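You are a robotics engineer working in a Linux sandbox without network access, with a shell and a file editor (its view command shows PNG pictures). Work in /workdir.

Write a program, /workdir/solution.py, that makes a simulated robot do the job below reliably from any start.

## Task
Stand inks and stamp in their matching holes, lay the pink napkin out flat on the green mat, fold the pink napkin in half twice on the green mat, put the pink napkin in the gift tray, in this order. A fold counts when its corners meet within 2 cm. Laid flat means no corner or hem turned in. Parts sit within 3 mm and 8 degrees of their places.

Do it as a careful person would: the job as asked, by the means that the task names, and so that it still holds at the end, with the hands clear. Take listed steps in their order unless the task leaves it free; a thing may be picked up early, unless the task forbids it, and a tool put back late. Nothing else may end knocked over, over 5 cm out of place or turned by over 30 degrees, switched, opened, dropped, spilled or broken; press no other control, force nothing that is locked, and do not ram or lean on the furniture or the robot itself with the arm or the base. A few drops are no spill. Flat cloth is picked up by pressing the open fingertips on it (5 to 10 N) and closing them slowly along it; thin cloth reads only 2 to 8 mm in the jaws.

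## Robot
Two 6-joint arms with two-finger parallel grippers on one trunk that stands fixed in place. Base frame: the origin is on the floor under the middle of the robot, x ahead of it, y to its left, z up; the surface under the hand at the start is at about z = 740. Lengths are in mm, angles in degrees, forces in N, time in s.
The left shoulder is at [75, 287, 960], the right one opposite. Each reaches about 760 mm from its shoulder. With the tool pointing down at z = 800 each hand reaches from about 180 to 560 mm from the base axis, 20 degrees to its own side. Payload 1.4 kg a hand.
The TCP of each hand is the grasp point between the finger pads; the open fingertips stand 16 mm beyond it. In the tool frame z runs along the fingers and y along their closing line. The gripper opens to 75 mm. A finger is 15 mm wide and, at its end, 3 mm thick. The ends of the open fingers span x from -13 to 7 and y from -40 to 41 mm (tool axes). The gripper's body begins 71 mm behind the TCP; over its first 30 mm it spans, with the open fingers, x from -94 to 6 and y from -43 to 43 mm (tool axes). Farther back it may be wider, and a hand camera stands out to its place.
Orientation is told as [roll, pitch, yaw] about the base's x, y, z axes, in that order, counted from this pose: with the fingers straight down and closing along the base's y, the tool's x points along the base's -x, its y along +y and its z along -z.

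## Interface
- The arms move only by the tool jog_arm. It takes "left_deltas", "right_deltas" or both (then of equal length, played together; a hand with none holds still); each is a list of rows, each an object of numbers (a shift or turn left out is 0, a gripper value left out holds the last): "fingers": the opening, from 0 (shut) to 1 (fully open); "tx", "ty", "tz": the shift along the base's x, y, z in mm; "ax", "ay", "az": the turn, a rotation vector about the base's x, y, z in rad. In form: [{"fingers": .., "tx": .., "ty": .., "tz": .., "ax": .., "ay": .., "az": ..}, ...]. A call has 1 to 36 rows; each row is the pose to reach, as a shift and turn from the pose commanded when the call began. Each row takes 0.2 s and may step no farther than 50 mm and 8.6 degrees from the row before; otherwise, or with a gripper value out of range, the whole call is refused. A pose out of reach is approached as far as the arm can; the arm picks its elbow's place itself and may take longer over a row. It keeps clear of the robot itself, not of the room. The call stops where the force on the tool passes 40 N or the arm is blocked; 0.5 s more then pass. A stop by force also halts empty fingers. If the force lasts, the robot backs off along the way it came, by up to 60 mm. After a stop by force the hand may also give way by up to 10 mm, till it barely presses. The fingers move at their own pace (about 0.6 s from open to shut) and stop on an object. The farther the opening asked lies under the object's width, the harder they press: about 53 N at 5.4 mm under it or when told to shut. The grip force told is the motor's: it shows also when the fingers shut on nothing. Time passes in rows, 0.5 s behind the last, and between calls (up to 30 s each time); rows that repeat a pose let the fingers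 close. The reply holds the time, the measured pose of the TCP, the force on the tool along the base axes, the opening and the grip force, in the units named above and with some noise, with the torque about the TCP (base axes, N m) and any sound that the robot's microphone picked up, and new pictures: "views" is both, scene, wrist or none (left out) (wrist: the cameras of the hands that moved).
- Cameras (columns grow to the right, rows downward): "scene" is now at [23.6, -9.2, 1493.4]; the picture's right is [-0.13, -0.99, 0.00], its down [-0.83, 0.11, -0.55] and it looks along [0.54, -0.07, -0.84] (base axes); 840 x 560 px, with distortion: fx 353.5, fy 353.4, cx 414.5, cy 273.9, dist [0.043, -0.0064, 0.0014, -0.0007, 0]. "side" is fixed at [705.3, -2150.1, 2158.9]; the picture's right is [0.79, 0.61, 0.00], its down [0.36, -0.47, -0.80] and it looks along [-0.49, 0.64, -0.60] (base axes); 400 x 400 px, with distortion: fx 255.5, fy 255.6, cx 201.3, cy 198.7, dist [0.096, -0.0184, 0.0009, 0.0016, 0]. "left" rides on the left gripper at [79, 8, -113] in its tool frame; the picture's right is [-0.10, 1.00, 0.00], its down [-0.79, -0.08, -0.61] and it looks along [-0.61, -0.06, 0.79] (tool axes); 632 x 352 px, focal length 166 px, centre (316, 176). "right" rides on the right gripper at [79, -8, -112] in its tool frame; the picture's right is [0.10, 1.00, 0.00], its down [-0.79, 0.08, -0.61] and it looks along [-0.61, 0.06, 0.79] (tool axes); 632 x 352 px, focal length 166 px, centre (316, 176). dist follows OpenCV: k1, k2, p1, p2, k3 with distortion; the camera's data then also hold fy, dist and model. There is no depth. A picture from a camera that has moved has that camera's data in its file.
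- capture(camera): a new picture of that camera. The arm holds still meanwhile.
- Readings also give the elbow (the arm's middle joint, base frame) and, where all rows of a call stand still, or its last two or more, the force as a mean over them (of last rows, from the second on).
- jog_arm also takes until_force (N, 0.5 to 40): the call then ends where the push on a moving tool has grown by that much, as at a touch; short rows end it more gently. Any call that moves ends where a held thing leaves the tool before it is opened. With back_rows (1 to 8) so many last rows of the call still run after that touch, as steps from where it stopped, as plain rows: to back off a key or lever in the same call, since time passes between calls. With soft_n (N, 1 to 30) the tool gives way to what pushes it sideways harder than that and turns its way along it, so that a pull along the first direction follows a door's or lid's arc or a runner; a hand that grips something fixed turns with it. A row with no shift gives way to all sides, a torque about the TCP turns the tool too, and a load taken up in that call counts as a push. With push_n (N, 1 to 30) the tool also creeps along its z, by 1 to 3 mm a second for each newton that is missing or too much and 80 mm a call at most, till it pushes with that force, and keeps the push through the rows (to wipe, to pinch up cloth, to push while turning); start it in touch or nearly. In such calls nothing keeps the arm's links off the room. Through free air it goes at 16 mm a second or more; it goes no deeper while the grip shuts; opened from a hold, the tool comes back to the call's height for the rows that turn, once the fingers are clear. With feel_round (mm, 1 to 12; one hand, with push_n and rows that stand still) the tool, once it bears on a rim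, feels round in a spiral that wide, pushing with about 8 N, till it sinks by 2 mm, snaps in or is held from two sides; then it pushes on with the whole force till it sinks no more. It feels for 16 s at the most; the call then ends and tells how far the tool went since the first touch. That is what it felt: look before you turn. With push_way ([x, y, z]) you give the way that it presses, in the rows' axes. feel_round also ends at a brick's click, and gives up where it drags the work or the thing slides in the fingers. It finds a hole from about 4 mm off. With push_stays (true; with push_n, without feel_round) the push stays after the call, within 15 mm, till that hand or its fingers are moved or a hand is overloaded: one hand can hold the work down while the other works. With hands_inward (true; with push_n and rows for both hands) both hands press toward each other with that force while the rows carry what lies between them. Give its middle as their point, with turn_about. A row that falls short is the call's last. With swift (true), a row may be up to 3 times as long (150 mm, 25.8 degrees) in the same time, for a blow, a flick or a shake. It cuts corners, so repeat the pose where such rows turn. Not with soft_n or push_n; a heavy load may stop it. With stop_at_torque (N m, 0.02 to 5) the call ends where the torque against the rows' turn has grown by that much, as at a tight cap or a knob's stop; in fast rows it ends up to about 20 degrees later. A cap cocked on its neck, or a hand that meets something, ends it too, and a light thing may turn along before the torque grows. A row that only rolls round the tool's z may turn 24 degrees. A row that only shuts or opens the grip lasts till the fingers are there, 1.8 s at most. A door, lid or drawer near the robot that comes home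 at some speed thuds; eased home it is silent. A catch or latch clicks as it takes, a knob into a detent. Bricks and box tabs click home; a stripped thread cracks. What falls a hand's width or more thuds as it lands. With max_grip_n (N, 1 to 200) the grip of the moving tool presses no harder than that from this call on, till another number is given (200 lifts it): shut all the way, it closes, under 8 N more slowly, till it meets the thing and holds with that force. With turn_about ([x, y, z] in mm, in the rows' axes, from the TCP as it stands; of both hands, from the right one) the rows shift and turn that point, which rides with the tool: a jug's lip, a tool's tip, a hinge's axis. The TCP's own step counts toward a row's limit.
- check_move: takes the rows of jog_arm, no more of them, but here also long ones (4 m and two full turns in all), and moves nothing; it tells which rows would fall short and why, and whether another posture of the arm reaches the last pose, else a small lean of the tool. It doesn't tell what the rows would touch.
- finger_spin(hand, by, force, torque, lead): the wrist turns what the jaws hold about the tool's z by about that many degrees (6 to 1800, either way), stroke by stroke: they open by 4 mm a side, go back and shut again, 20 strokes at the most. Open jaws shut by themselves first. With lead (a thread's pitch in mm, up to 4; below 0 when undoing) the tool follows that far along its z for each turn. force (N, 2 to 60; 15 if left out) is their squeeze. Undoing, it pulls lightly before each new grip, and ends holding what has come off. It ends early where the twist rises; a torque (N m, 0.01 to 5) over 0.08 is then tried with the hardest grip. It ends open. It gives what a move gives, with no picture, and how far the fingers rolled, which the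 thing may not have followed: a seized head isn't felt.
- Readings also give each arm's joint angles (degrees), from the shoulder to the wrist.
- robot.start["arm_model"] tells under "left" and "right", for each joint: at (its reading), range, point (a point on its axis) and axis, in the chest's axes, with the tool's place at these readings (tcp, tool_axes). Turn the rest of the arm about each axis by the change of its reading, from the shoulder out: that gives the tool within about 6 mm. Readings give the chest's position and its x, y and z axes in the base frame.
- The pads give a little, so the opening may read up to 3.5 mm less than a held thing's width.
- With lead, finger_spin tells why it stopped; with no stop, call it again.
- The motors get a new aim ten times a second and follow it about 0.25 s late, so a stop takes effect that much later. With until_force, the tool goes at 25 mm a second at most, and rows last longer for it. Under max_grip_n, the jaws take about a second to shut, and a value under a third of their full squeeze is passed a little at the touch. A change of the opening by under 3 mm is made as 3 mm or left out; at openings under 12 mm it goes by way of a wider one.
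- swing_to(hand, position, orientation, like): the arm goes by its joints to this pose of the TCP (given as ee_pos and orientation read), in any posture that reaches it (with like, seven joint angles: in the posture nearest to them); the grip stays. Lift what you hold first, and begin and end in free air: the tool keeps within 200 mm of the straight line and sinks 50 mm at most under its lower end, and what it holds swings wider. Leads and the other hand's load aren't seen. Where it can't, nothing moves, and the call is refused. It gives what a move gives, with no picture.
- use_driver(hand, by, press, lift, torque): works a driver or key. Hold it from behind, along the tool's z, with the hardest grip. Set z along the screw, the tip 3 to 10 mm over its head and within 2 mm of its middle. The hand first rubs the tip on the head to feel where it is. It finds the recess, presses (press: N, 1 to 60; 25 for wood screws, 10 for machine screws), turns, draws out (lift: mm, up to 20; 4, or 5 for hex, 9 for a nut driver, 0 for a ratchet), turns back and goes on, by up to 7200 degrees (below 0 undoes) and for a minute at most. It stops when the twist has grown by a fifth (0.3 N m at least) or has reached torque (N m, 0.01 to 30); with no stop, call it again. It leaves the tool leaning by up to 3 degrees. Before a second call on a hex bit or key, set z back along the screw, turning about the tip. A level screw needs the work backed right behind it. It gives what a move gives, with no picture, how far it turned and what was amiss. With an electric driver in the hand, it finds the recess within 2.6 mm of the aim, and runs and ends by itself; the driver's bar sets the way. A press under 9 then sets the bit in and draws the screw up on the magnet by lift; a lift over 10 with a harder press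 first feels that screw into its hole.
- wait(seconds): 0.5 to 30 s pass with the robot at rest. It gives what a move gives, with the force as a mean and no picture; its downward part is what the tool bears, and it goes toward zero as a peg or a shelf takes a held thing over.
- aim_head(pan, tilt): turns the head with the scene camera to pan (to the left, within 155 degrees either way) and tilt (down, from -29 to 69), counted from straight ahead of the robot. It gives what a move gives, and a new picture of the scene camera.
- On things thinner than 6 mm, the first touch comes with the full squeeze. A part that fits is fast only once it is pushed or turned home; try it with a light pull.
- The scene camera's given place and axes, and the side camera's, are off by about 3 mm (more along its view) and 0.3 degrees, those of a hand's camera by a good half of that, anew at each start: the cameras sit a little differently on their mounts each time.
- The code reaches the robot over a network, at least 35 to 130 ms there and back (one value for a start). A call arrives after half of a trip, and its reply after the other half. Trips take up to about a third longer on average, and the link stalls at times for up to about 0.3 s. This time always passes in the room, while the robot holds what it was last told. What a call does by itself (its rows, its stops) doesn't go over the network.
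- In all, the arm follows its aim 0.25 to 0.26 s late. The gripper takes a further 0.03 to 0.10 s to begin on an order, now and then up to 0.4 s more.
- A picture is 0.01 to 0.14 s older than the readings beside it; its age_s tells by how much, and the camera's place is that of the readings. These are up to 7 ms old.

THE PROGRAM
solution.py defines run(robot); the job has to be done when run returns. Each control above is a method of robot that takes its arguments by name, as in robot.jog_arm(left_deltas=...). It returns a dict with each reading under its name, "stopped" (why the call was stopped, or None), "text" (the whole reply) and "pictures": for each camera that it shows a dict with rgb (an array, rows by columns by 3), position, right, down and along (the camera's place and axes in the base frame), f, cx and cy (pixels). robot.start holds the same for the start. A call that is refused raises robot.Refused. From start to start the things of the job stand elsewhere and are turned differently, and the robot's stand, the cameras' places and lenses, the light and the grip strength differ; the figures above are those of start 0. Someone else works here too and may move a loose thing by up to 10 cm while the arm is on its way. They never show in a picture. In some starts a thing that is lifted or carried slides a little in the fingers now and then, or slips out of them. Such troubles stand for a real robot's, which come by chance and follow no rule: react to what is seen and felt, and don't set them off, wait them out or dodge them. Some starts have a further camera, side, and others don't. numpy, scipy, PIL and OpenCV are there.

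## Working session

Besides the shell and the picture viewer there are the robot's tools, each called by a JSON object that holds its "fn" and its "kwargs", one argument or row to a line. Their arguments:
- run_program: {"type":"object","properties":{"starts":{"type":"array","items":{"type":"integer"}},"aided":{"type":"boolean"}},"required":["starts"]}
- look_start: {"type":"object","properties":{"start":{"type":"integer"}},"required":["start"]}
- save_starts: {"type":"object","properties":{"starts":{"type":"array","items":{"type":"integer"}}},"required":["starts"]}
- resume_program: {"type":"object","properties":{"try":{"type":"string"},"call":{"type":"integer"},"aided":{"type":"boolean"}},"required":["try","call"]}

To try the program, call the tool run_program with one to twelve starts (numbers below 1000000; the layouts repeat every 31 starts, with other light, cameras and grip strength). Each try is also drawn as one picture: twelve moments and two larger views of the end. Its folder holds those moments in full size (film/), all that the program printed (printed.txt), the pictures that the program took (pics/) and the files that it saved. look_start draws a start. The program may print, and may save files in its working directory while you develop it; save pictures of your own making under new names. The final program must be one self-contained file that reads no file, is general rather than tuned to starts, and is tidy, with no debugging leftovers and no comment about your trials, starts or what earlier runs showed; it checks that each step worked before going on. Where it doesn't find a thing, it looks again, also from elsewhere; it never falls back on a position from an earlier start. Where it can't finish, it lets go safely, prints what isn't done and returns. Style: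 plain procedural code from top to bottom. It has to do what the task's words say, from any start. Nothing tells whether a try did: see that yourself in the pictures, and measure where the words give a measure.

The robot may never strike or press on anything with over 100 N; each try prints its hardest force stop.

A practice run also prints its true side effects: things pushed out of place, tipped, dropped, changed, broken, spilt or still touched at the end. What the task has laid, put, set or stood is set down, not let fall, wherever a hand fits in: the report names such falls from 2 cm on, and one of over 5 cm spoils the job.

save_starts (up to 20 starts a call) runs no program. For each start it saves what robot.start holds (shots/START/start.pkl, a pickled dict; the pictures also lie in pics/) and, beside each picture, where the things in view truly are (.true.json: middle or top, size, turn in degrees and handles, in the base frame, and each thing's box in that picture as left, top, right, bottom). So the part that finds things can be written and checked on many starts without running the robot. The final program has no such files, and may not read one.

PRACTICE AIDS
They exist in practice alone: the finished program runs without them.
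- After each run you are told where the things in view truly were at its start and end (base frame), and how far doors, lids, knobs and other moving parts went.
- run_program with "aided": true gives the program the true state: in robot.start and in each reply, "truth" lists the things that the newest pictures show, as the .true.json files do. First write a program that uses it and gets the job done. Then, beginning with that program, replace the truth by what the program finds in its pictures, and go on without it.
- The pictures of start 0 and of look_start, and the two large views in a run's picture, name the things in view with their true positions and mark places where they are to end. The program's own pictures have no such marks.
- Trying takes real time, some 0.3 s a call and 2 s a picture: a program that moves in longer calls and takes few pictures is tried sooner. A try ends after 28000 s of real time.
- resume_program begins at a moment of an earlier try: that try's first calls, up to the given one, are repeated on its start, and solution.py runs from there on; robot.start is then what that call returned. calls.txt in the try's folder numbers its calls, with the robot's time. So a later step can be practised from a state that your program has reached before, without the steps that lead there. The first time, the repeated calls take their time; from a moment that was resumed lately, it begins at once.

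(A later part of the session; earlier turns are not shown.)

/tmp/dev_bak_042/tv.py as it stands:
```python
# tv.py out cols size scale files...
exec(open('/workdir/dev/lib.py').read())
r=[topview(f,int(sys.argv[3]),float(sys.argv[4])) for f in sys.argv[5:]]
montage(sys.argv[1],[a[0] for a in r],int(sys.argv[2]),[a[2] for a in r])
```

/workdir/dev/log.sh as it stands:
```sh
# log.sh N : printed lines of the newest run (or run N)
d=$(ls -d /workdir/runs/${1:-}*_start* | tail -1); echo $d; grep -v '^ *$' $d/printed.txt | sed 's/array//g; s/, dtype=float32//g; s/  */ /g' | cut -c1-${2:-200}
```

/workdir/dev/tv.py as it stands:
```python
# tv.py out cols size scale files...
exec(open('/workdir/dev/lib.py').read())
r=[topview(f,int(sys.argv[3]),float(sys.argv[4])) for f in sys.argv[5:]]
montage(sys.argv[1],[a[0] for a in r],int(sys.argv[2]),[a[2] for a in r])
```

```bash
cd /workdir; for r in 041 045 054 055 056 057 058 059 061; do echo "== $r"; grep -v '^ *$' runs/${r}_start2/printed.txt | grep -vE "checkpoint| open 0\.|tray" | sed 's/  */ /g; s/\.0//g; s/^\[[0-9]* [0-9]*s r[0-9]*\] //' | cut -c1-175 | tail -14; done; cut -c1-200 dev/old_p5.py | sed -n 20,75p
```

```text
== 041
pinch [('right', array([ 512.4, -125.8, 0.3, 6. ], dtype=float32))] [array([-1. , -1.2, 28.1])] [array([-0.6, -3.2])] [2]
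shift right [[ 12. 13. 16. 16.]
 [-22. -21. 24. 28.]]
stopped: stopped in row 16 (left hand): the arm was blocked; the commanded pose is now the measured one
pinch [('left', array([ 393.9, -126.4, 0.3, 21. ], dtype=float32))] [array([-1.1, 1.3, 3.1])] [array([-1. , 0.4])] [2.2]
shift left [[-7. -2. -6. -7.]
 [ 0. -2. 0. 0.]]
fold again [ 330. -109.5 0.2] 59.210087
[10 15 5 19 5 10]
again 1 [[136, -76], [125, -75], [130, -77], [117, -81]] [11 13 5 19 6 9]
again 2 [[126, -68], [107, -69], [108, -73], [102, -72]] [18 6 4 23 17 5]
again 3 [[134, -76], [120, -77], [127, -78], [116, -81]] [14 10 7 18 8 5]
again 0 [[133, -76], [116, -80], [127, -79], [115, -82]] [17 12 10 19 7 3]
RESULT fold2 [16 11 9 18 7 3] [150 155 155 158] [158 160] 154 {'far': 18, 'near': 16, 'h1': 16, 'opening': 34, 'taut': 3, 'force': {'left': 24, 'right': 24}, 'descent': ((250,
== 045
pinch [('right', array([ 512.4, -123. , 0.2, 6. ], dtype=float32))] [array([-1.5, -2.5, 27.4])] [array([-0.9, -4.6])] [2.2]
shift right [[ 23. 15. 15. 17.]
 [-31. -20. 27. 33.]]
pinch [('left', array([ 394.6, -123.5, 0.2, 21. ], dtype=float32))] [array([-1.8, 4.3, 14.2])] [array([-1.6, 3.5])] [2]
shift left [[ -9. -11. -9. -13.]
 [ -1. -3. -3. -5.]]
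fold again [ 395. -109.5 0.2] 58.905968 [[153, 178, 48, 23], [109, 136, 53, 23], [15, 36, 48, 25], [17, 24, 44, 20]]
laid True [[119, 112, 123, 111], [-83, -63, -79, -82]] 21
RESULT fold2 [20 12 19 7 5 19] [157 160 157 152] [163 159] 155 {'far': 18, 'near': 16, 'h1': 16, 'opening': 34, 'taut': 3, 'force': {'left': 8, 'right': 24}, 'descent': ((240,
[[119, 112, 123, 111], [-82, -63, -79, -82]] [[127, 132, -26, -30], [-84, 77, 77, -76]]
== 054
fold once [ 420. -119.5 0. ] 136.34875761946677 [[153, -157, -163, 152], [156, 156, -149, -157]] [1. 5. 6. 7.]
pinch [('left', array([430.4, 4.3, -90.3, 3. ])), ('right', array([ 429.1, -268.4, 89.7, 3. ]))] [array([ 0.4, -3.2, 12.1]), array([-3.1, 0. , 11.1])] [array([-0.5, -2.5]), ar
hanging [[242, 240, 229, 259], [160, 158, -148, -149]] [33. 24. 13. 24.] [2.2, 1.8]
JUDGE after [ 2 8 310 309 310 309] rect [160 318] area 220 sides [154 310 154 317] [[133, 135, 133, 129], [154, 154, -156, -155]] [1 1 1 8]
start [[161, 163, 154, 150], [309, 309, -1, 0]] [1, 1, 1, 8] [26.2, 25.7] [[-106, 578], [-122, -121]]
stopped: stopped in row 3 (left hand): the arm was blocked (hand on something outside); the commanded pose is now the measured one
nip 19 [ 399.1 -278.1 46.3] 0 [ 45.1 122.8] 310 [[0, 0, 0, 0], [0, 0, 0, 0]]
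== 055
wall 2.4 [-0.4 -0.4 -1.4]
fold once [360. -69.5 0. ] 136.30770798437626 [[153, -157, -163, 152], [156, 156, -149, -157]] [1. 5. 6. 7.]
pinch [('left', array([430.3, 4.1, -90.2, 3. ])), ('right', array([ 429.4, -268.5, 89.8, 3. ]))] [array([-0.5, 0.5, 10.9]), array([-0.5, -0.2, 12.1])] [array([-1.4, 0.8]), arr
hanging [[247, 246, 229, 251], [155, 151, -152, -154]] [31. 24. 15. 27.] [1.5, 1.8]
JUDGE after [ 1 6 309 308 308 309] rect [158 319] area 220 sides [156 308 153 319] [[137, 136, 132, 129], [150, 151, -158, -158]] [1 1 2 8]
start [[168, 167, 156, 153], [308, 309, 0, 0]] [1, 1, 2, 8] [25.5, 25.7] [[-44, 531], [-61, -172]]
nip 19 [ 335.6 -230.9 46.2] 0 [11. -0.3] 312 [[-13, -13, -11, -15], [-2, -1, -3, -3]]
== 056
NOTE 450 ['the left forearm leant on something, up to 9 N']
NOTE 451 ['right hand out of reach, approached as far as the arm can: row 27 (row 27: the arm would meet the other arm; short by 9 mm and 4 degrees)', 'the left forearm leant 
refused: it found no way there; nothing moved
NOTE 453 ['the right forearm leant on something, up to 5 N']
hang [[140, 138, -48, 131], [-6, -2, -29, -37]] [1, 1, 101, 221] [1.5, 2.2] [[7, -4], [127, -39]]
NOTE 457 ['left hand out of reach, approached as far as the arm can: row 22 (row 22: the arm would meet the other arm; short by 15 mm and 2 degrees)', 'right hand out of reach
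half [[49, 78, 42, 49], [10, 9, 73, -58]] [7, 1, 160, 246] [1.5, 2.2] [[77, 22], [49, -56]]
free end [44.3 6.8] 146.13758356299968 4.971276096878116
stopped: stopped in row 14 (right hand): the force on the tool passed its limit at 40 N (the readings are from after the stop) (hand on the other arm); the commanded pose is n
NOTE 463 ['right hand out of reach, approached as far as the arm can: row 1 (row 1: joint 6 at its end (1 is at the shoulder); short by 5 mm and 6 degrees)']
down [[17, 24, 74, 20], [-56, -37, 33, -78]] [4, 0, 4, 5] [1.5, 2.2] [[11, 42], [16, -74]]
open [[18, 24, 74, 20], [-57, -37, 33, -76]] [2, 0, 3, 5] [15.4, 16.1] [[10, 42], [18, -71]]
off [[18, 24, 74, 17], [-57, -37, 33, -78]] [2, 0, 4, 1] [15.4, 16.3] [[-23, 74], [-26, -98]]
JUDGE after [ 21 125 86 21 106 42] rect [153 172] area 139 sides [172 165 107 150] [[18, 24, 74, 17], [-57, -37, 33, -78]] [2 0 4 1]
== 057
after [[10, 5, 12, 11], [-15, -6, 15, 18]] [12 7]
PINCH 0 14 20 70 5 f 19 True w 4.6 at [-20, -1] [-19, -1] top 58 bottom 55 d [-39, -34, 21, 19]
after [[11, 12, 9, 8], [-18, -18, 18, 18]] [12 7]
PINCH 0 7 20 52 5 f 12.5 True w 4 at [-20, -3] [-20, -2] top 9 bottom 17 d [-10, -17, 0, -1]
after [[5, 9, 0, 0], [-7, -15, -1, -2]] [3 7]
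PINCH 0 14 20 52 5 f 19.4 True w 4.6 at [-24, -2] [-24, -1] top 16 bottom 15 d [-11, -11, 4, 5]
after [[7, 7, -1, -1], [-9, -10, -6, -6]] [2 7]
stopped: stopped in row 5 (right hand): the held thing left the tool; the commanded pose is now the measured one
PINCH 0 22 20 70 5 f 27.6 False w 43.3 at [-19, -2] [-17, -1] top 15 bottom 15 d [-2, -1, 14, 13]
after [[12, 7, 18, 6], [-21, -8, 15, 11]] [15 16]
DRAG 14 20.3 [2, -2] [[0, 0, 0, 0], [0, 0, 0, 0]]
DRAG 14 20.3 [1, -1] [[0, 0, 0, 0], [0, 0, 0, 0]]
after [[0, 0, 0, -1], [1, 1, 1, 2]] [15 17]
RESULT after [ 15 17 208 195 194 208] [165 241 158 293] [305 184] 204 {'taut': 4, 'opening': 36, 'drag': 35, 'inset': 4, 'turn': 0}
== 058
fold again [380. -39.5 -0.3] 58.454254
pinch [('right', array([475. , -70.2, -0.9, 3. ], dtype=float32))] [array([-4. , -1.1, 14.7])] [array([-4.1, -7.6])] [2.6]
shift right [[-36, -12, 47, 48], [-26, -9, -20, -21]]
pinch [('left', array([358.2, -68.4, -0.9, 3. ], dtype=float32))] [array([ 0.3, 1. , 13. ])] [array([0.9, 0. ])] [2.4]
shift left [[8, 5, -2, -2], [26, 30, 17, 17]]
hanging [[261, 255, 248, 235], [-83, -49, -76, -76]] [50. 12. 41. 41.] [2.4, 2.6]
laid True [47 3 47 8 5 49] [2.4, 2.6]
JUDGE fold2 [48 3 47 8 6 49] rect [163 180] area 162 sides [185 166 158 151] [[112, 143, 108, 105], [-80, -43, -75, -75]] [1 1 1 1]
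== 059
fold again [380. -39.5 -0.3] 56.454247
pinch [('left', array([356.1, -71.4, -0.9, 3. ], dtype=float32))] [array([-1.1, 3. , 12.9])] [array([-1.1, 0.6])] [2.4]
left pinched [[-5, -4, 7, 8], [28, 28, 27, 29]] [1, 1, 2, 9] [2.4, 25.7]
lift 35 [[-9, -8, 11, 12], [30, 30, 32, 34]] [1, 1, 2, 9] [2.4, 25.7]
rolled [[-18, -17, 14, 15], [37, 37, 35, 37]] [1, 1, 2, 9] [2.4, 25.7]
pinch [('right', array([469. , -73.1, -0.9, 3. ], dtype=float32))] [array([-2.3, -1.1, 13.2])] [array([-2.2, -0.6])] [2.9]
right pinched [[-45, -41, 43, 57], [15, 17, 14, 9]] [1, 1, 2, 8] [2.4, 2.9]
right rolled [[-48, -47, 63, 77], [10, 10, 0, -3]] [1, 1, 1, 8] [2.4, 2.9]
hanging [[282, 281, 257, 212], [-62, -62, -93, -86]] [71. 64. 69. 84.] [2.4, 2.9]
laid True [ 8 50 7 55 15 51] [2.4, 2.9]
JUDGE fold2 [ 9 51 9 61 18 54] rect [158 163] area 152 sides [159 155 145 154] [[98, 88, 80, 49], [-102, -102, -105, -64]] [1 1 1 1]
== 061
fold again [ 460. 35.5 -115. ] 56.40045 {'left': (np.float32(-56.40045), 90, 3, 52), 'right': (np.float32(56.40045), 90, 3, 0)}
pinch [('left', array([356.1, -71.4, -0.9, 3. ], dtype=float32))] [array([-4.1, 5.5, 11.7])] [array([-3.8, 3.4])] [2.9]
ridge [[15, 14, -11, -17], [-38, -38, -21, -22]]
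pinch [('right', array([468.7, -76.6, -0.9, 3. ], dtype=float32))] [array([-2.3, 0.3, 9.2])] [array([-2.5, 0.3])] [7.3]
taken [[30, 23, -21, -32], [-24, -29, -15, -14]]
hanging [[232, 212, 249, 253], [68, 56, 82, 78]] [ 6. 1. 9. 27.] [2.9, 7.3]
JUDGE fold2 [22 28 40 41 20 64] rect [175 182] area 164 sides [181 180 157 151] [[111, 130, 103, 75], [88, 76, 106, 107]] [1 1 1 7]
dock [(20, [299, 266, -191], 1, 4), (20, [313, 272, -195], 1, 0), (24, [327, 278, -199], 1, -4)]
wall 2.4 [ 0.5 0.6 -2. ]
put False
wall 2.4 [-0.6 -1.4 -0.1]
JUDGE home [22 28 40 41 20 63] rect [173 182] area 161 sides [183 185 155 140] [[392, 392, 404, 391], [-20, -43, -4, 20]] [1 1 1 8]

def fold_again(S, line):
    """Lifts the doubled napkin along its short middle line, one hand behind the other, and lays it down in four layers."""
    corners = four_corners(line)
    F = S['F']  #DEV
    far, near = (corners[0] + corners[1]) / 2, (corners[2] + corners[3]) / 2
    yaw = np.degrees(frame_of(corners)[2])
    far, near = far - 20 * toward(yaw), near + 20 * toward(yaw)
    half = np.linalg.norm(far - near) / 2
    first, second = ('left', 'right') if far[1] > 0 else ('right', 'left')
    if not pinch(S, {first: (far, yaw, stance(S, first, far, yaw, 34)[1])}):
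        return False
    move(S, {first: rolled(S, first, far, MAT_Z + 18, yaw, 52)}, hold=1)
    settle(S, [first], 2, 2)
    keep(S, head_picture(S), 'first')  #DEV
    if not pinch(S, {second: (near, yaw, stance(S, second, near, yaw, 34)[1])}):
        return False
    keep(S, head_picture(S), 'second')  #DEV
    move(S, {first: rolled(S, first, far, MAT_Z + 40, yaw, 35), second: rolled(S, second, near, MAT_Z + 40, yaw, 35)})
    frames = frames_round(S, [-90])
    frame = best_frame(S, frames, oblong(-10, 170, 85), [(side, (run, aside), 520) for side, aside in ((first, half), (second, -half))
                                                       for run in (0, 220)], 4.0)
    say('fold again', first, frame, half)  #DEV
    holds = {first: (half + F['taut'], 0, -35 * SIDES[first]), second: (-half - F['taut'], 0, -35 * SIDES[second])}
    return lay(S, frame, NAPKIN / 2, holds, drag=70)


def put_in_tray(S, line):
    """Lifts the folded napkin by its last fold and lays it on the tray's floor."""
    corners = four_corners(line)
    F = S['F']  #DEV
    fold, yaw = (corners[1] + corners[2]) / 2, heading(corners[1] - corners[2])
    spot = fold + F['inset'] * toward(yaw - 90)
    yaw -= F['turn']
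    bite = spot, yaw, stance(S, 'left', spot, yaw, 34)[1]
    options = []
    for turn in S['tray'][2] + np.radians([0, 90, 180, 270]):
        middle = from_frame(S['tray'], FLOOR_MIDDLE, 0)[:2]
        frame = np.r_[middle - (84 - F['inset'] / 2) * toward(np.degrees(turn)), turn]
        for flip in (0, 180):
            facing = wrap(np.degrees(turn) + 90 - F['turn'] + flip)
            cost = stance(dict(S, tray=S['tray'] + [0, 2000, 0]), 'left', frame[:2], facing, 30)[0]
            cost += 0.2 * abs(wrap(facing - heading(frame[:2] - arm_base('left')))) + 100 * (np.cos(turn - S['tray'][2] - np.pi / 2) > 0.7)
            options.append((cost, frame, facing))
    cost, frame, facing = min(options, key=lambda option: option[0])
    say('into tray', cost, frame, facing, np.degrees(frame[2] - S['tray'][2]).round())  #DEV
    if not pinch(S, {'left': bite}):
        return False
    move(S, {'left': aloft(S, 'left', spot, 985, yaw)}, step=28)
    move(S, {'left': aloft(S, 'left', from_frame(frame, [150, 0], 0), 985, facing)}, step=28)
    return lay(S, frame, NAPKIN / 2 + 6, {'left': (0, facing, 0)}, drag=F['drag'])
```

```bash
cd /workdir; for r in 057 056; do echo "== $r"; grep -v '^ *$' runs/${r}_start2/printed.txt | grep -vE "checkpoint| open 0\.|tray|NOTE" | sed 's/  */ /g; s/\.0//g; s/^\[[0-9]* [0-9]*s r[0-9]*\] //' | cut -c1-175 | head -24; done; for r in 033 034 035 036 037 038 039 040; do echo "== $r"; grep -v '^ *$' runs/${r}_start2/printed.txt | grep -vE "checkpoint| open 0\.|tray|NOTE" | sed 's/  */ /g; s/\.0//g; s/^\[[0-9]* [0-9]*s r[0-9]*\] //; s/array//g; s/, dtype=float32//g' | cut -c1-130 | tail -6; done
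```

```text
== 057
DRAG 6 11 [1, -9] [[3, 3, 0, 0], [-6, -5, 0, -1]]
DRAG 6 11 [0, -8] [[3, 3, 0, 0], [-6, -5, 0, -1]]
after [[3, 3, 0, 0], [-6, -5, 0, -1]] [2 6]
PINCH 0 7 20 70 5 f 11.9 True w 4.2 at [-19, -1] [-19, -1] top 71 bottom 59 d [-39, -31, 28, 32]
after [[10, 5, 12, 11], [-15, -6, 15, 18]] [12 7]
PINCH 0 14 20 70 5 f 19 True w 4.6 at [-20, -1] [-19, -1] top 58 bottom 55 d [-39, -34, 21, 19]
after [[11, 12, 9, 8], [-18, -18, 18, 18]] [12 7]
PINCH 0 7 20 52 5 f 12.5 True w 4 at [-20, -3] [-20, -2] top 9 bottom 17 d [-10, -17, 0, -1]
after [[5, 9, 0, 0], [-7, -15, -1, -2]] [3 7]
PINCH 0 14 20 52 5 f 19.4 True w 4.6 at [-24, -2] [-24, -1] top 16 bottom 15 d [-11, -11, 4, 5]
after [[7, 7, -1, -1], [-9, -10, -6, -6]] [2 7]
stopped: stopped in row 5 (right hand): the held thing left the tool; the commanded pose is now the measured one
PINCH 0 22 20 70 5 f 27.6 False w 43.3 at [-19, -2] [-17, -1] top 15 bottom 15 d [-2, -1, 14, 13]
after [[12, 7, 18, 6], [-21, -8, 15, 11]] [15 16]
DRAG 14 20.3 [2, -2] [[0, 0, 0, 0], [0, 0, 0, 0]]
DRAG 14 20.3 [1, -1] [[0, 0, 0, 0], [0, 0, 0, 0]]
after [[0, 0, 0, -1], [1, 1, 1, 2]] [15 17]
RESULT after [ 15 17 208 195 194 208] [165 241 158 293] [305 184] 204 {'taut': 4, 'opening': 36, 'drag': 35, 'inset': 4, 'turn': 0}
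== 056
start [[166, 165, 155, 152], [309, 310, 1, 1]] [1, 1, 2, 8] [25.5, 25.7] [[-46, 531], [-62, -172]]
pinch [('left', array([ 360.8, -206.1, -43.9, 27. ]))] [array([-2.1, 3.6, 12.6])] [array([-1.1, 1. ])] [1.5]
pinched [[156, 156, 146, 139], [290, 292, -14, -15]] [1, 1, 1, 8] [1.5, 25.7] [[27, 21], [-62, -172]]
lifted [[156, 156, 145, 115], [288, 291, -15, -23]] [1, 1, 1, 3] [1.5, 25.7] [[30, 31], [-62, -173]]
in [[156, 155, 138, 101], [288, 291, -14, -3]] [1, 1, 1, 1] [1.5, 55.7] [[31, 31], [65, 44]]
traced [[156, 155, 162, 136], [288, 291, 3, 27]] [1, 1, 10, 7] [1.5, 55.7] [[31, 31], [130, 44]]
shut [[156, 155, 153, 134], [287, 291, -13, 30]] [1, 1, 3, 6] [1.5, 2.2] [[31, 31], [129, 30]]
refused: it found no way there; nothing moved
refused: it found no way there; nothing moved
up [[262, 263, -41, 24], [-77, -72, -48, -80]] [1, 1, 1, 65] [1.5, 2.2] [[81, 39], [23, -53]]
refused: it found no way there; nothing moved
hang [[140, 138, -48, 131], [-6, -2, -29, -37]] [1, 1, 101, 221] [1.5, 2.2] [[7, -4], [127, -39]]
half [[49, 78, 42, 49], [10, 9, 73, -58]] [7, 1, 160, 246] [1.5, 2.2] [[77, 22], [49, -56]]
free end [44.3 6.8] 146.13758356299968 4.971276096878116
stopped: stopped in row 14 (right hand): the force on the tool passed its limit at 40 N (the readings are from after the stop) (hand on the other arm); the commanded pose is n
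down [[17, 24, 74, 20], [-56, -37, 33, -78]] [4, 0, 4, 5] [1.5, 2.2] [[11, 42], [16, -74]]
open [[18, 24, 74, 20], [-57, -37, 33, -76]] [2, 0, 3, 5] [15.4, 16.1] [[10, 42], [18, -71]]
off [[18, 24, 74, 17], [-57, -37, 33, -78]] [2, 0, 4, 1] [15.4, 16.3] [[-23, 74], [-26, -98]]
JUDGE after [ 21 125 86 21 106 42] rect [153 172] area 139 sides [172 165 107 150] [[18, 24, 74, 17], [-57, -37, 33, -78]] [2 0 4 1]
== 033
PINCH 6 11.3 741.4 w 7.7 shift [ -2. -11. -1. 0.] after [ 2. -5. -1. 0.] [16 12]
stopped: stopped in row 2 (right hand): the held thing left the tool; the commanded pose is now the measured one
PINCH 30 33.6 735.8 w 24.2 shift [ 0. -1. 0. 0.] after [-6. -6. 2. -1.] [16 14]
PINCH 0 2 750.5 w 8.1 shift [0. 0. 0. 0.] after [0. 0. 0. 0.] [16 14]
PINCH 9 18 740.7 w 9.9 shift [-4. -3. 5. 0.] after [-3. -2. 4. 0.] [15 18]
RESULT end [ 15 18 258 281 269 270] [155 287 159 281] [165 290] 211 {'taut': 4, 'opening': 36, 'drag': 35, 'inset': 4, 'turn': 0}
== 034
fold once [ 390. -124.5 0. ] 136.36122667910797
pinch [('left', ([430.3, 4.2, -90.3, 3. ])), ('right', ([ 429. , -268.5, 89.7, 3. ]))] [([-0.9, -2.6, 12. ]), ([-1.4, -0.4, 11.3])
RESULT fold1 [ 13 6 310 310 307 313] [155 313 149 318] [320 157] 218 {'far': 24, 'near': 20, 'h1': 30, 'h2': 4, 'opening': 40, 'ta
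pinch [('left', ([ 398.1, -126.3, 0.3, 21. ]))] [([-0.8, 1.7, 11.1])] [([-0.5, 2.6])] [1.5]
fold again [ 330. -109.5 0.2] 54.14592
RESULT fold2 [23 54 10 53 13 62] [153 154 163 154] [171 157] 154 {'far': 24, 'near': 20, 'h1': 30, 'h2': 4, 'opening': 40, 'taut':
== 035
lifted [0.1 0. 0.2 0. ] w 2.2 after [-10.6 -10.7 -10.5 -11.7] [16 11 18 19 30 10]
GRAB (22, 8, 10, 4, 0) f 14.9 w 2.2 tips 7 shift [-2. -1. -3.8 -2.8]
lifted [-11. -11.1 -14.9 -13.9] w 2.4 after [-25.7 -27.1 -29.7 -28.7] [15 11 20 20 31 11]
GRAB (16, 8, 15, 2, 1) f 20.2 w 0 tips 3.1 shift [0. 0. 0. 0.]
lifted [0. 0. 0. 0.] w 0 after [0. 0.2 0. 0. ] [16 11 19 20 31 10]
RESULT end [16 11 19 20 31 10] [179 141 161 162] [160 176] 157 {'taut': 4, 'opening': 36, 'drag': 35, 'inset': 4, 'turn': 0}
== 036
in hand [[23, 4, -5], [14, -4, -3]] [[21, 13, -0], [12, 0, -3]] w 1.5 after [[-5, 11, 4], [-2, 19, 17]] [ 5 28]
GRAB (24, 8, 10, 4, 1) f 8.4 w 1.5 tips 11.7 shift [ 0. 0. -8.9 11.2]
in hand [[29, 1, -5], [16, -0, -14]] [[29, 5, 0], [16, 1, -13]] w 1.5 after [[-3, 8, -4], [-8, 10, -12]] [ 5 22]
GRAB (34, 8, 10, 4, 1) f 10.5 w 1.5 tips 22.7 shift [ 0. 0. 3.8 19.6]
in hand [[24, 3, -3], [12, -0, -12]] [[24, 7, -0], [12, -0, -11]] w 1.5 after [[1, 3, -2], [-2, 12, -4]] [ 5 13]
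RESULT end [ 5 13 255 269 256 268] [166 325 159 271] [317 165] 216 {'taut': 4, 'opening': 36, 'drag': 35, 'inset': 4, 'turn': 0}
== 037
PINCH -104 8 fast 20 34 f 12.6 True w 1.8 top 42 bottom 9 slip 6 27 after [ -5. -11. -2. -2.]
PINCH 104 3 slow 20 34 f 5.9 True w 2 top 16 bottom 4 slip 9 3 after [1. 5. 4. 1.]
PINCH -52 3 rows 10 34 f 7.9 True w 1.8 top 18 bottom 5 slip 1 12 after [-3. -4. 12. 0.]
PINCH 52 26 slow 10 34 f 31.1 True w 29.9 top -1 bottom 0 slip 0 -1 after [ -3. -15. -5. -2.]
PINCH 0 16 fast 10 34 f 22.3 True w 2.2 top 3 bottom 3 slip -1 1 after [0. 1. 5. 3.]
RESULT end [ 23 29 269 303 284 288] [165 317 159 303] [172 319] 222 {'taut': 4, 'opening': 36, 'drag': 35, 'inset': 4, 'turn': 0}
== 038
PINCH -104 3 slow 10 34 f 3.2 True w 2.2 top 18 bottom 3 slip 7 8 after [ -3. -10. -3. 4.]
PINCH 104 3 slow 10 34 f 4.5 True w 2 top 14 bottom 3 slip 9 2 after [ 0. -7. 0. -2.]
PINCH -52 26 rows 20 34 f 30.7 True w 4.6 top 22 bottom 23 slip -4 3 after [-13. -8. -4. -5.]
PINCH 52 16 rows 20 34 f 22.5 True w 5.3 top 15 bottom 18 slip -3 0 after [-8. -6. 1. 0.]
PINCH 0 3 fast 20 34 f 8.1 True w 1.8 top 25 bottom 6 slip 4 15 after [ 1. -3. 23. 7.]
RESULT end [ 16 26 256 286 268 275] [167 317 156 288] [176 316] 218 {'taut': 4, 'opening': 36, 'drag': 35, 'inset': 4, 'turn': 0}
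== 039
PINCH -104 26 slow 10 34 f 29.9 True w 29.7 top 3 bottom 3 slip 0 0 after [ -3. -10. -7. 2.]
PINCH 104 16 rows 20 34 f 21.2 True w 4.8 top 20 bottom 6 slip 6 8 after [-4. 6. 15. 2.]
PINCH -52 16 slow 10 34 f 21.3 True w 12.1 top 10 bottom 2 slip -1 9 after [ 3. 3. 10. -2.]
PINCH 52 16 slow 10 34 f 20.9 True w 8.1 top 21 bottom 21 slip 4 -4 after [-2. 0. 4. 8.]
PINCH 0 26 rows 10 34 f 31 True w 6.2 top 13 bottom 16 slip 2 -5 after [-3. -5. 4. 8.]
RESULT end [ 13 26 273 287 274 286] [163 317 157 287] [315 169] 219 {'taut': 4, 'opening': 36, 'drag': 35, 'inset': 4, 'turn': 0}
== 040
stopped: stopped in row 5 (right hand): the held thing left the tool; the commanded pose is now the measured one
stopped: stopped in row 1 (right hand): the held thing left the tool; the commanded pose is now the measured one
PINCH -52 16 rows 10 34 f 21.3 False w 9.9 top 15 bottom 3 slip -1 13 after [ 0. 1. 13. 2.]
PINCH 52 16 rows 10 34 f 22.3 True w 5.5 top 17 bottom 18 slip 1 -2 after [-2. -2. 3. 5.]
PINCH 0 26 fast 20 34 f 29 True w 7.7 top 6 bottom 5 slip 0 1 after [1. 1. 9. 5.]
RESULT end [ 10 32 271 295 276 291] [152 320 166 295] [320 172] 221 {'taut': 4, 'opening': 36, 'drag': 35, 'inset': 4, 'turn': 0}
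```

```bash
cd /workdir; for s in 1 3 16; do echo == $s; grep -E "\] spread -?1|before brush|up run 3[3-9]. wider 0|\] spread open" runs/070_start$s/printed.txt | sed 's/  */ /g; s/^\[\([0-9]*\) [0-9]*s r[0-9]*\]/\1/; s/open 0\.[0-9]* top [0-9.]*//; s/, /,/g' | cut -c1-120 | tail -16; done; python3 dev/tv.py /tmp/b.png 4 400 1.05 $(ls runs/070_start1/p*_head_pull.pkl | tail -1) $(ls runs/070_start3/p*_head_pull.pkl | tail -1) $(ls runs/070_start16/p*_head_pull.pkl | tail -1) $(ls runs/070_start5/p*_head_pull.pkl | head -4 | tail -1) $(ls runs/070_start17/p*_head_spread.pkl | tail -1) $(ls runs/070_start17/p*_head_spread.pkl | head -1) $(ls runs/070_start8/p*_head_spread.pkl | head -2)
```

```text
== 1
680 spread 1.0 [270. -29.2 0. ] 117.87384171714659
689 before brush [[497,-148,1041],[549,-89,778],[495,163,849],[522,110,1045]]
691 up run 388 wider 0  [[645,-149,1036],[679,-80,781],[698,160,853],[662,111,1047]] 
697 spread  [[247,-178,743],[529,-147,752],[540,141,756],[254,129,746]] 
720 spread 1.0 [270. -29.2 0. ] 123.10763586600167
736 before brush [[515,-153,1035],[521,-128,812],[524,154,827],[516,113,1035]]
738 up run 388 wider 0  [[660,-155,1040],[675,-119,822],[691,149,850],[662,114,1051]] 
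744 spread  [[261,-184,743],[545,-146,752],[549,146,756],[257,131,747]] 
779 spread 1.0 [270. -29.2 0. ] 123.01652295642292
790 before brush [[497,-153,1045],[525,-94,778],[548,176,833],[521,112,1033]]
792 up run 388 wider 0  [[642,-153,1045],[682,-93,787],[702,160,845],[665,111,1040]] 
798 spread  [[255,-185,743],[539,-145,751],[545,146,755],[251,128,749]] 
834 spread 1.0 [270. -29.2 0. ] 121.92660579966659
847 before brush [[502,-142,1030],[531,-135,817],[548,144,828],[513,106,1044]]
849 up run 388 wider 0  [[651,-146,1031],[686,-149,831],[709,123,832],[656,104,1037]] 
855 spread  [[257,-189,743],[540,-163,753],[555,131,755],[255,123,749]] 
== 3
952 up run 363 wider 0  [[295,-143,1052],[277,101,1033],[205,149,786],[299,-112,776]] 
958 spread  [[658,-171,743],[629,124,755],[347,139,746],[371,-145,743]] 
981 spread -1.0 [642.1 -24.9 3.1] 116.1592014641316
995 before brush [[441,-150,1046],[404,99,1052],[384,158,817],[404,-124,816]]
997 up run 363 wider 0  [[299,-150,1046],[259,98,1047],[223,144,815],[263,-133,816]] 
1003 spread  [[655,-159,743],[628,126,758],[356,143,745],[371,-142,743]] 
1026 spread -1.0 [642.1 -24.9 3.1] 117.36205241139785
1040 before brush [[441,-149,1058],[415,99,1037],[378,122,787],[407,-148,820]]
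1042 up run 363 wider 0  [[299,-150,1055],[276,96,1031],[232,124,787],[258,-155,821]] 
1048 spread  [[662,-174,743],[630,121,758],[346,126,746],[375,-156,743]] 
1089 spread -1.0 [642.1 -24.9 3.1] 115.72608121782635
1103 before brush [[437,-141,1029],[414,104,1035],[374,127,791],[406,-146,817]]
1105 up run 363 wider 0  [[296,-142,1028],[273,104,1034],[219,124,792],[264,-147,818]] 
1111 spread  [[661,-168,745],[632,134,756],[348,130,745],[375,-154,743]] 
1135 spread -1.0 [642.1 -24.9 3.1] 121.85143066194829
1155 spread  [[657,-176,751],[636,114,756],[343,129,752],[373,-158,743]] 
== 16
915 before brush [[605,-94,1027],[629,-83,802],[641,188,820],[592,126,1008]]
917 up run 388 wider 0  [[754,-98,1024],[776,-71,805],[764,199,838],[749,122,1016]] 
923 spread  [[340,-129,744],[640,-82,755],[613,205,748],[346,150,743]] 
947 spread -1.0 [660. 18.4 3.1] 117.78833965050737
967 before brush [[454,-135,796],[472,-97,1030],[479,148,1045],[451,121,797]]
975 spread  [[377,-131,744],[665,-111,743],[656,189,749],[383,126,743]] 
999 spread -1.0 [660. 18.4 3.1] 120.92340637789101
1018 before brush [[434,-143,811],[484,-95,1031],[473,145,1059],[463,123,809]]
1026 spread  [[381,-150,750],[665,-137,749],[674,164,756],[396,127,743]] 
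1050 spread -1.0 [660. 18.4 3.1] 118.98273683576203
1070 before brush [[441,-157,804],[480,-76,1032],[478,138,1038],[459,114,793]]
1078 spread  [[375,-158,751],[666,-114,749],[647,184,755],[379,116,743]] 
1149 spread -1.0 [660. 18.4 3.1] 119.59210686049917
1160 before brush [[438,-94,1066],[449,-78,769],[489,193,792],[445,134,1025]]
1168 spread  [[618,-96,749],[382,-80,748],[408,198,742],[625,161,743]] 
1168 spread -1.0 [660. 18.4 3.1] 123.53935077452539
```

View /tmp/b.png

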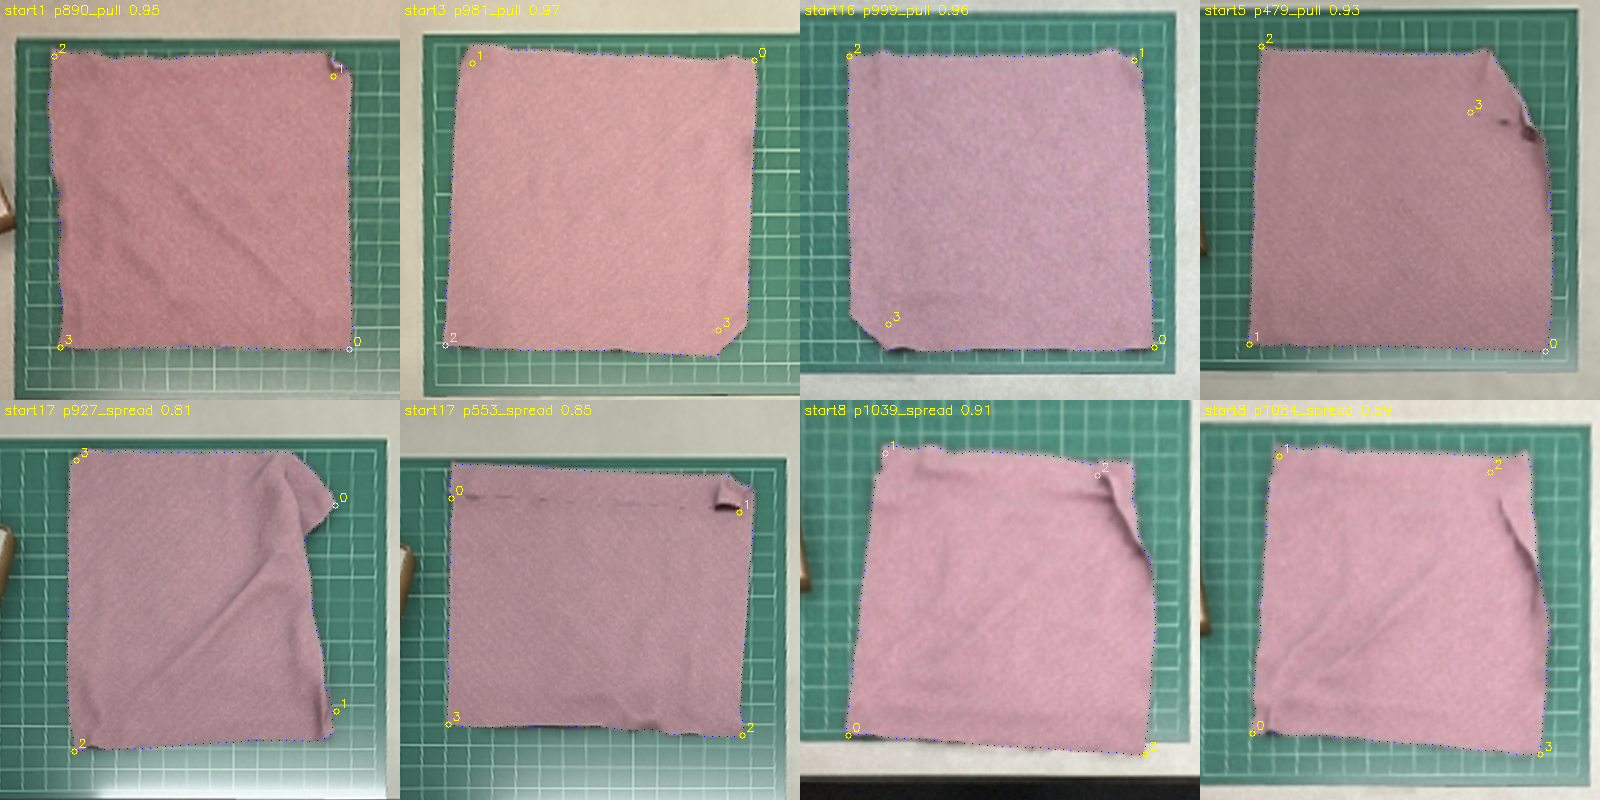

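```bash
cd /workdir; for i in 24 25 26; do echo "=== exp$i"; cut -c1-330 dev/exp$i.py; done; for r in 036; do echo "== $r"; grep -v '^ *$' runs/${r}_start2/printed.txt | grep -vE "checkpoint| open 0\.|tray|NOTE" | sed 's/  */ /g; s/\.0//g; s/^\[[0-9]* [0-9]*s r[0-9]*\] //; s/array//g; s/, dtype=float32//g' | cut -c1-150 | head -20; done; ls runs/036_start2 | head -30 | tr '\n' ' '
```

```text
=== exp24
def run(robot):
    D=[((250,168),(130,126),(30,24),(0,12)),((202,174),(142,138),(30,24),(0,12)),((250,168),(170,130),(110,24),(0,12)),((250,168),(30,24),(0,12))]
    S=restore(robot);S['F']=dict(dict(far=18,near=16,h1=16,opening=34,taut=3,force=dict(left=24,right=24),descent=D[0]),**VARIANT)
    try:
        line=look_at_napkin(S)
        if area(line)>70000:
            ok=fold_once(S,line);naplog('laid %s'%ok);release(S,opening=30);line=shown(S,'fold1');checkpoint(S,'once')
        ok=fold_again(S,line);naplog('laid %s'%ok);say(gaps());keep(S,head_picture(S),'laid')
        for d in S['F'].get('more',()):
            frame,holds=S['last'];sweep(S,[strung(S,frame,120,130,holds),strung(S,frame,*D[d][0],holds)],step=30,hold=3)
            lay_doubled(S,frame,holds,D[d]);say('again',d,to_frame(frame,nap()).astype(int).tolist(),gaps())
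        release(S,opening=30);line=shown(S,'fold2');checkpoint(S,'twice')
    except Exception: print(traceback.format_exc())
    print(' \n'*1100)
=== exp25
def run(robot):
    S=restore(robot)
    try:
        for v in VARIANT:
            S['tag']='before';line=look_at_napkin(S);C=four_corners(line);yaw=heading(C[1]-C[2]);a=nap()
            end,n,pose=edge_grab(S,'left',(C[1]+C[2])/2,yaw,-1,*v)
            move(S,{'left':[pose(end,6),pose(end,30)]},step=12,hold=1);keep(S,hand_picture(S,'left'),'held');b=nap()
            move(S,{'left':[pose(end-20*n,30),pose(end-20*n,10)]},step=12,hold=1);w=width(S,'left')
            release(S,['left'],30)
            say('   lifted',(b-a)[:,:2]@n,'w',w,'after',(nap()-a)[:,:2]@n,gaps())
        shown(S,'end')
    except Exception: print(traceback.format_exc())
    print(' \n'*1100)
=== exp26
def run(robot):
    S=restore(robot)
    try:
        for v in VARIANT:
            S['tag']='before';line=look_at_napkin(S);C=four_corners(line);yaw=heading(C[0]-C[3]);a=nap()
            end,n,pose=edge_grab(S,'right',C[3]+v[0]*toward(yaw),yaw,1,*v[1:])
            def rel():
                p,R=hand(S,'right');c=nap()[2:]+np.r_[S['mat'][:2]-DEV['truth']['green mat_top']['top'][:2],0];return ((c-p-TIP*R[:,2])@R).round().tolist()
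            r0=rel();move(S,{'right':[pose(end,6),pose(end+10*n,50)]},step=12,hold=1);keep(S,hand_picture(S,'right'),'held');r1=rel()
            move(S,{'right':[pose(end,10)]},step=12,hold=1);w=width(S,'right')
            release(S,['right'],30)
            say('   in hand',r0,r1,'w',w,'after',(nap()-a)[2:].tolist(),gaps()[:2])
        shown(S,'end')
    except Exception: print(traceback.format_exc())
    print(' \n'*1100)
== 036
GRAB (30, 8, 10, 4, 1) f 9.9 w 7.7 tips 8 shift [0. 0. 0. 5.]
in hand [[20, -4, -3], [12, -3, -3]] [[19, -0, -3], [19, -35, 42]] w 1.5 after [[-2, 30, -2], [-3, 2, 0]] [ 5 32]
GRAB (40, 8, 10, 4, 1) f 10.3 w 8.6 tips 24.6 shift [ 0. 0. -1.1 23. ]
in hand [[23, 4, -5], [14, -4, -3]] [[21, 13, -0], [12, 0, -3]] w 1.5 after [[-5, 11, 4], [-2, 19, 17]] [ 5 28]
GRAB (24, 8, 10, 4, 1) f 8.4 w 1.5 tips 11.7 shift [ 0. 0. -8.9 11.2]
in hand [[29, 1, -5], [16, -0, -14]] [[29, 5, 0], [16, 1, -13]] w 1.5 after [[-3, 8, -4], [-8, 10, -12]] [ 5 22]
GRAB (34, 8, 10, 4, 1) f 10.5 w 1.5 tips 22.7 shift [ 0. 0. 3.8 19.6]
in hand [[24, 3, -3], [12, -0, -12]] [[24, 7, -0], [12, -0, -11]] w 1.5 after [[1, 3, -2], [-2, 12, -4]] [ 5 13]
RESULT end [ 5 13 255 269 256 268] [166 325 159 271] [317 165] 216 {'taut': 4, 'opening': 36, 'drag': 35, 'inset': 4, 'turn': 0}
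calls.txt film film.png p399_head_before.pkl p407_right_held.pkl p413_head_before.pkl p423_right_held.pkl p429_head_before.pkl p439_right_held.pkl p445_head_before.pkl p454_right_held.pkl p460_head_end.pkl pics printed.txt solution.py 
```

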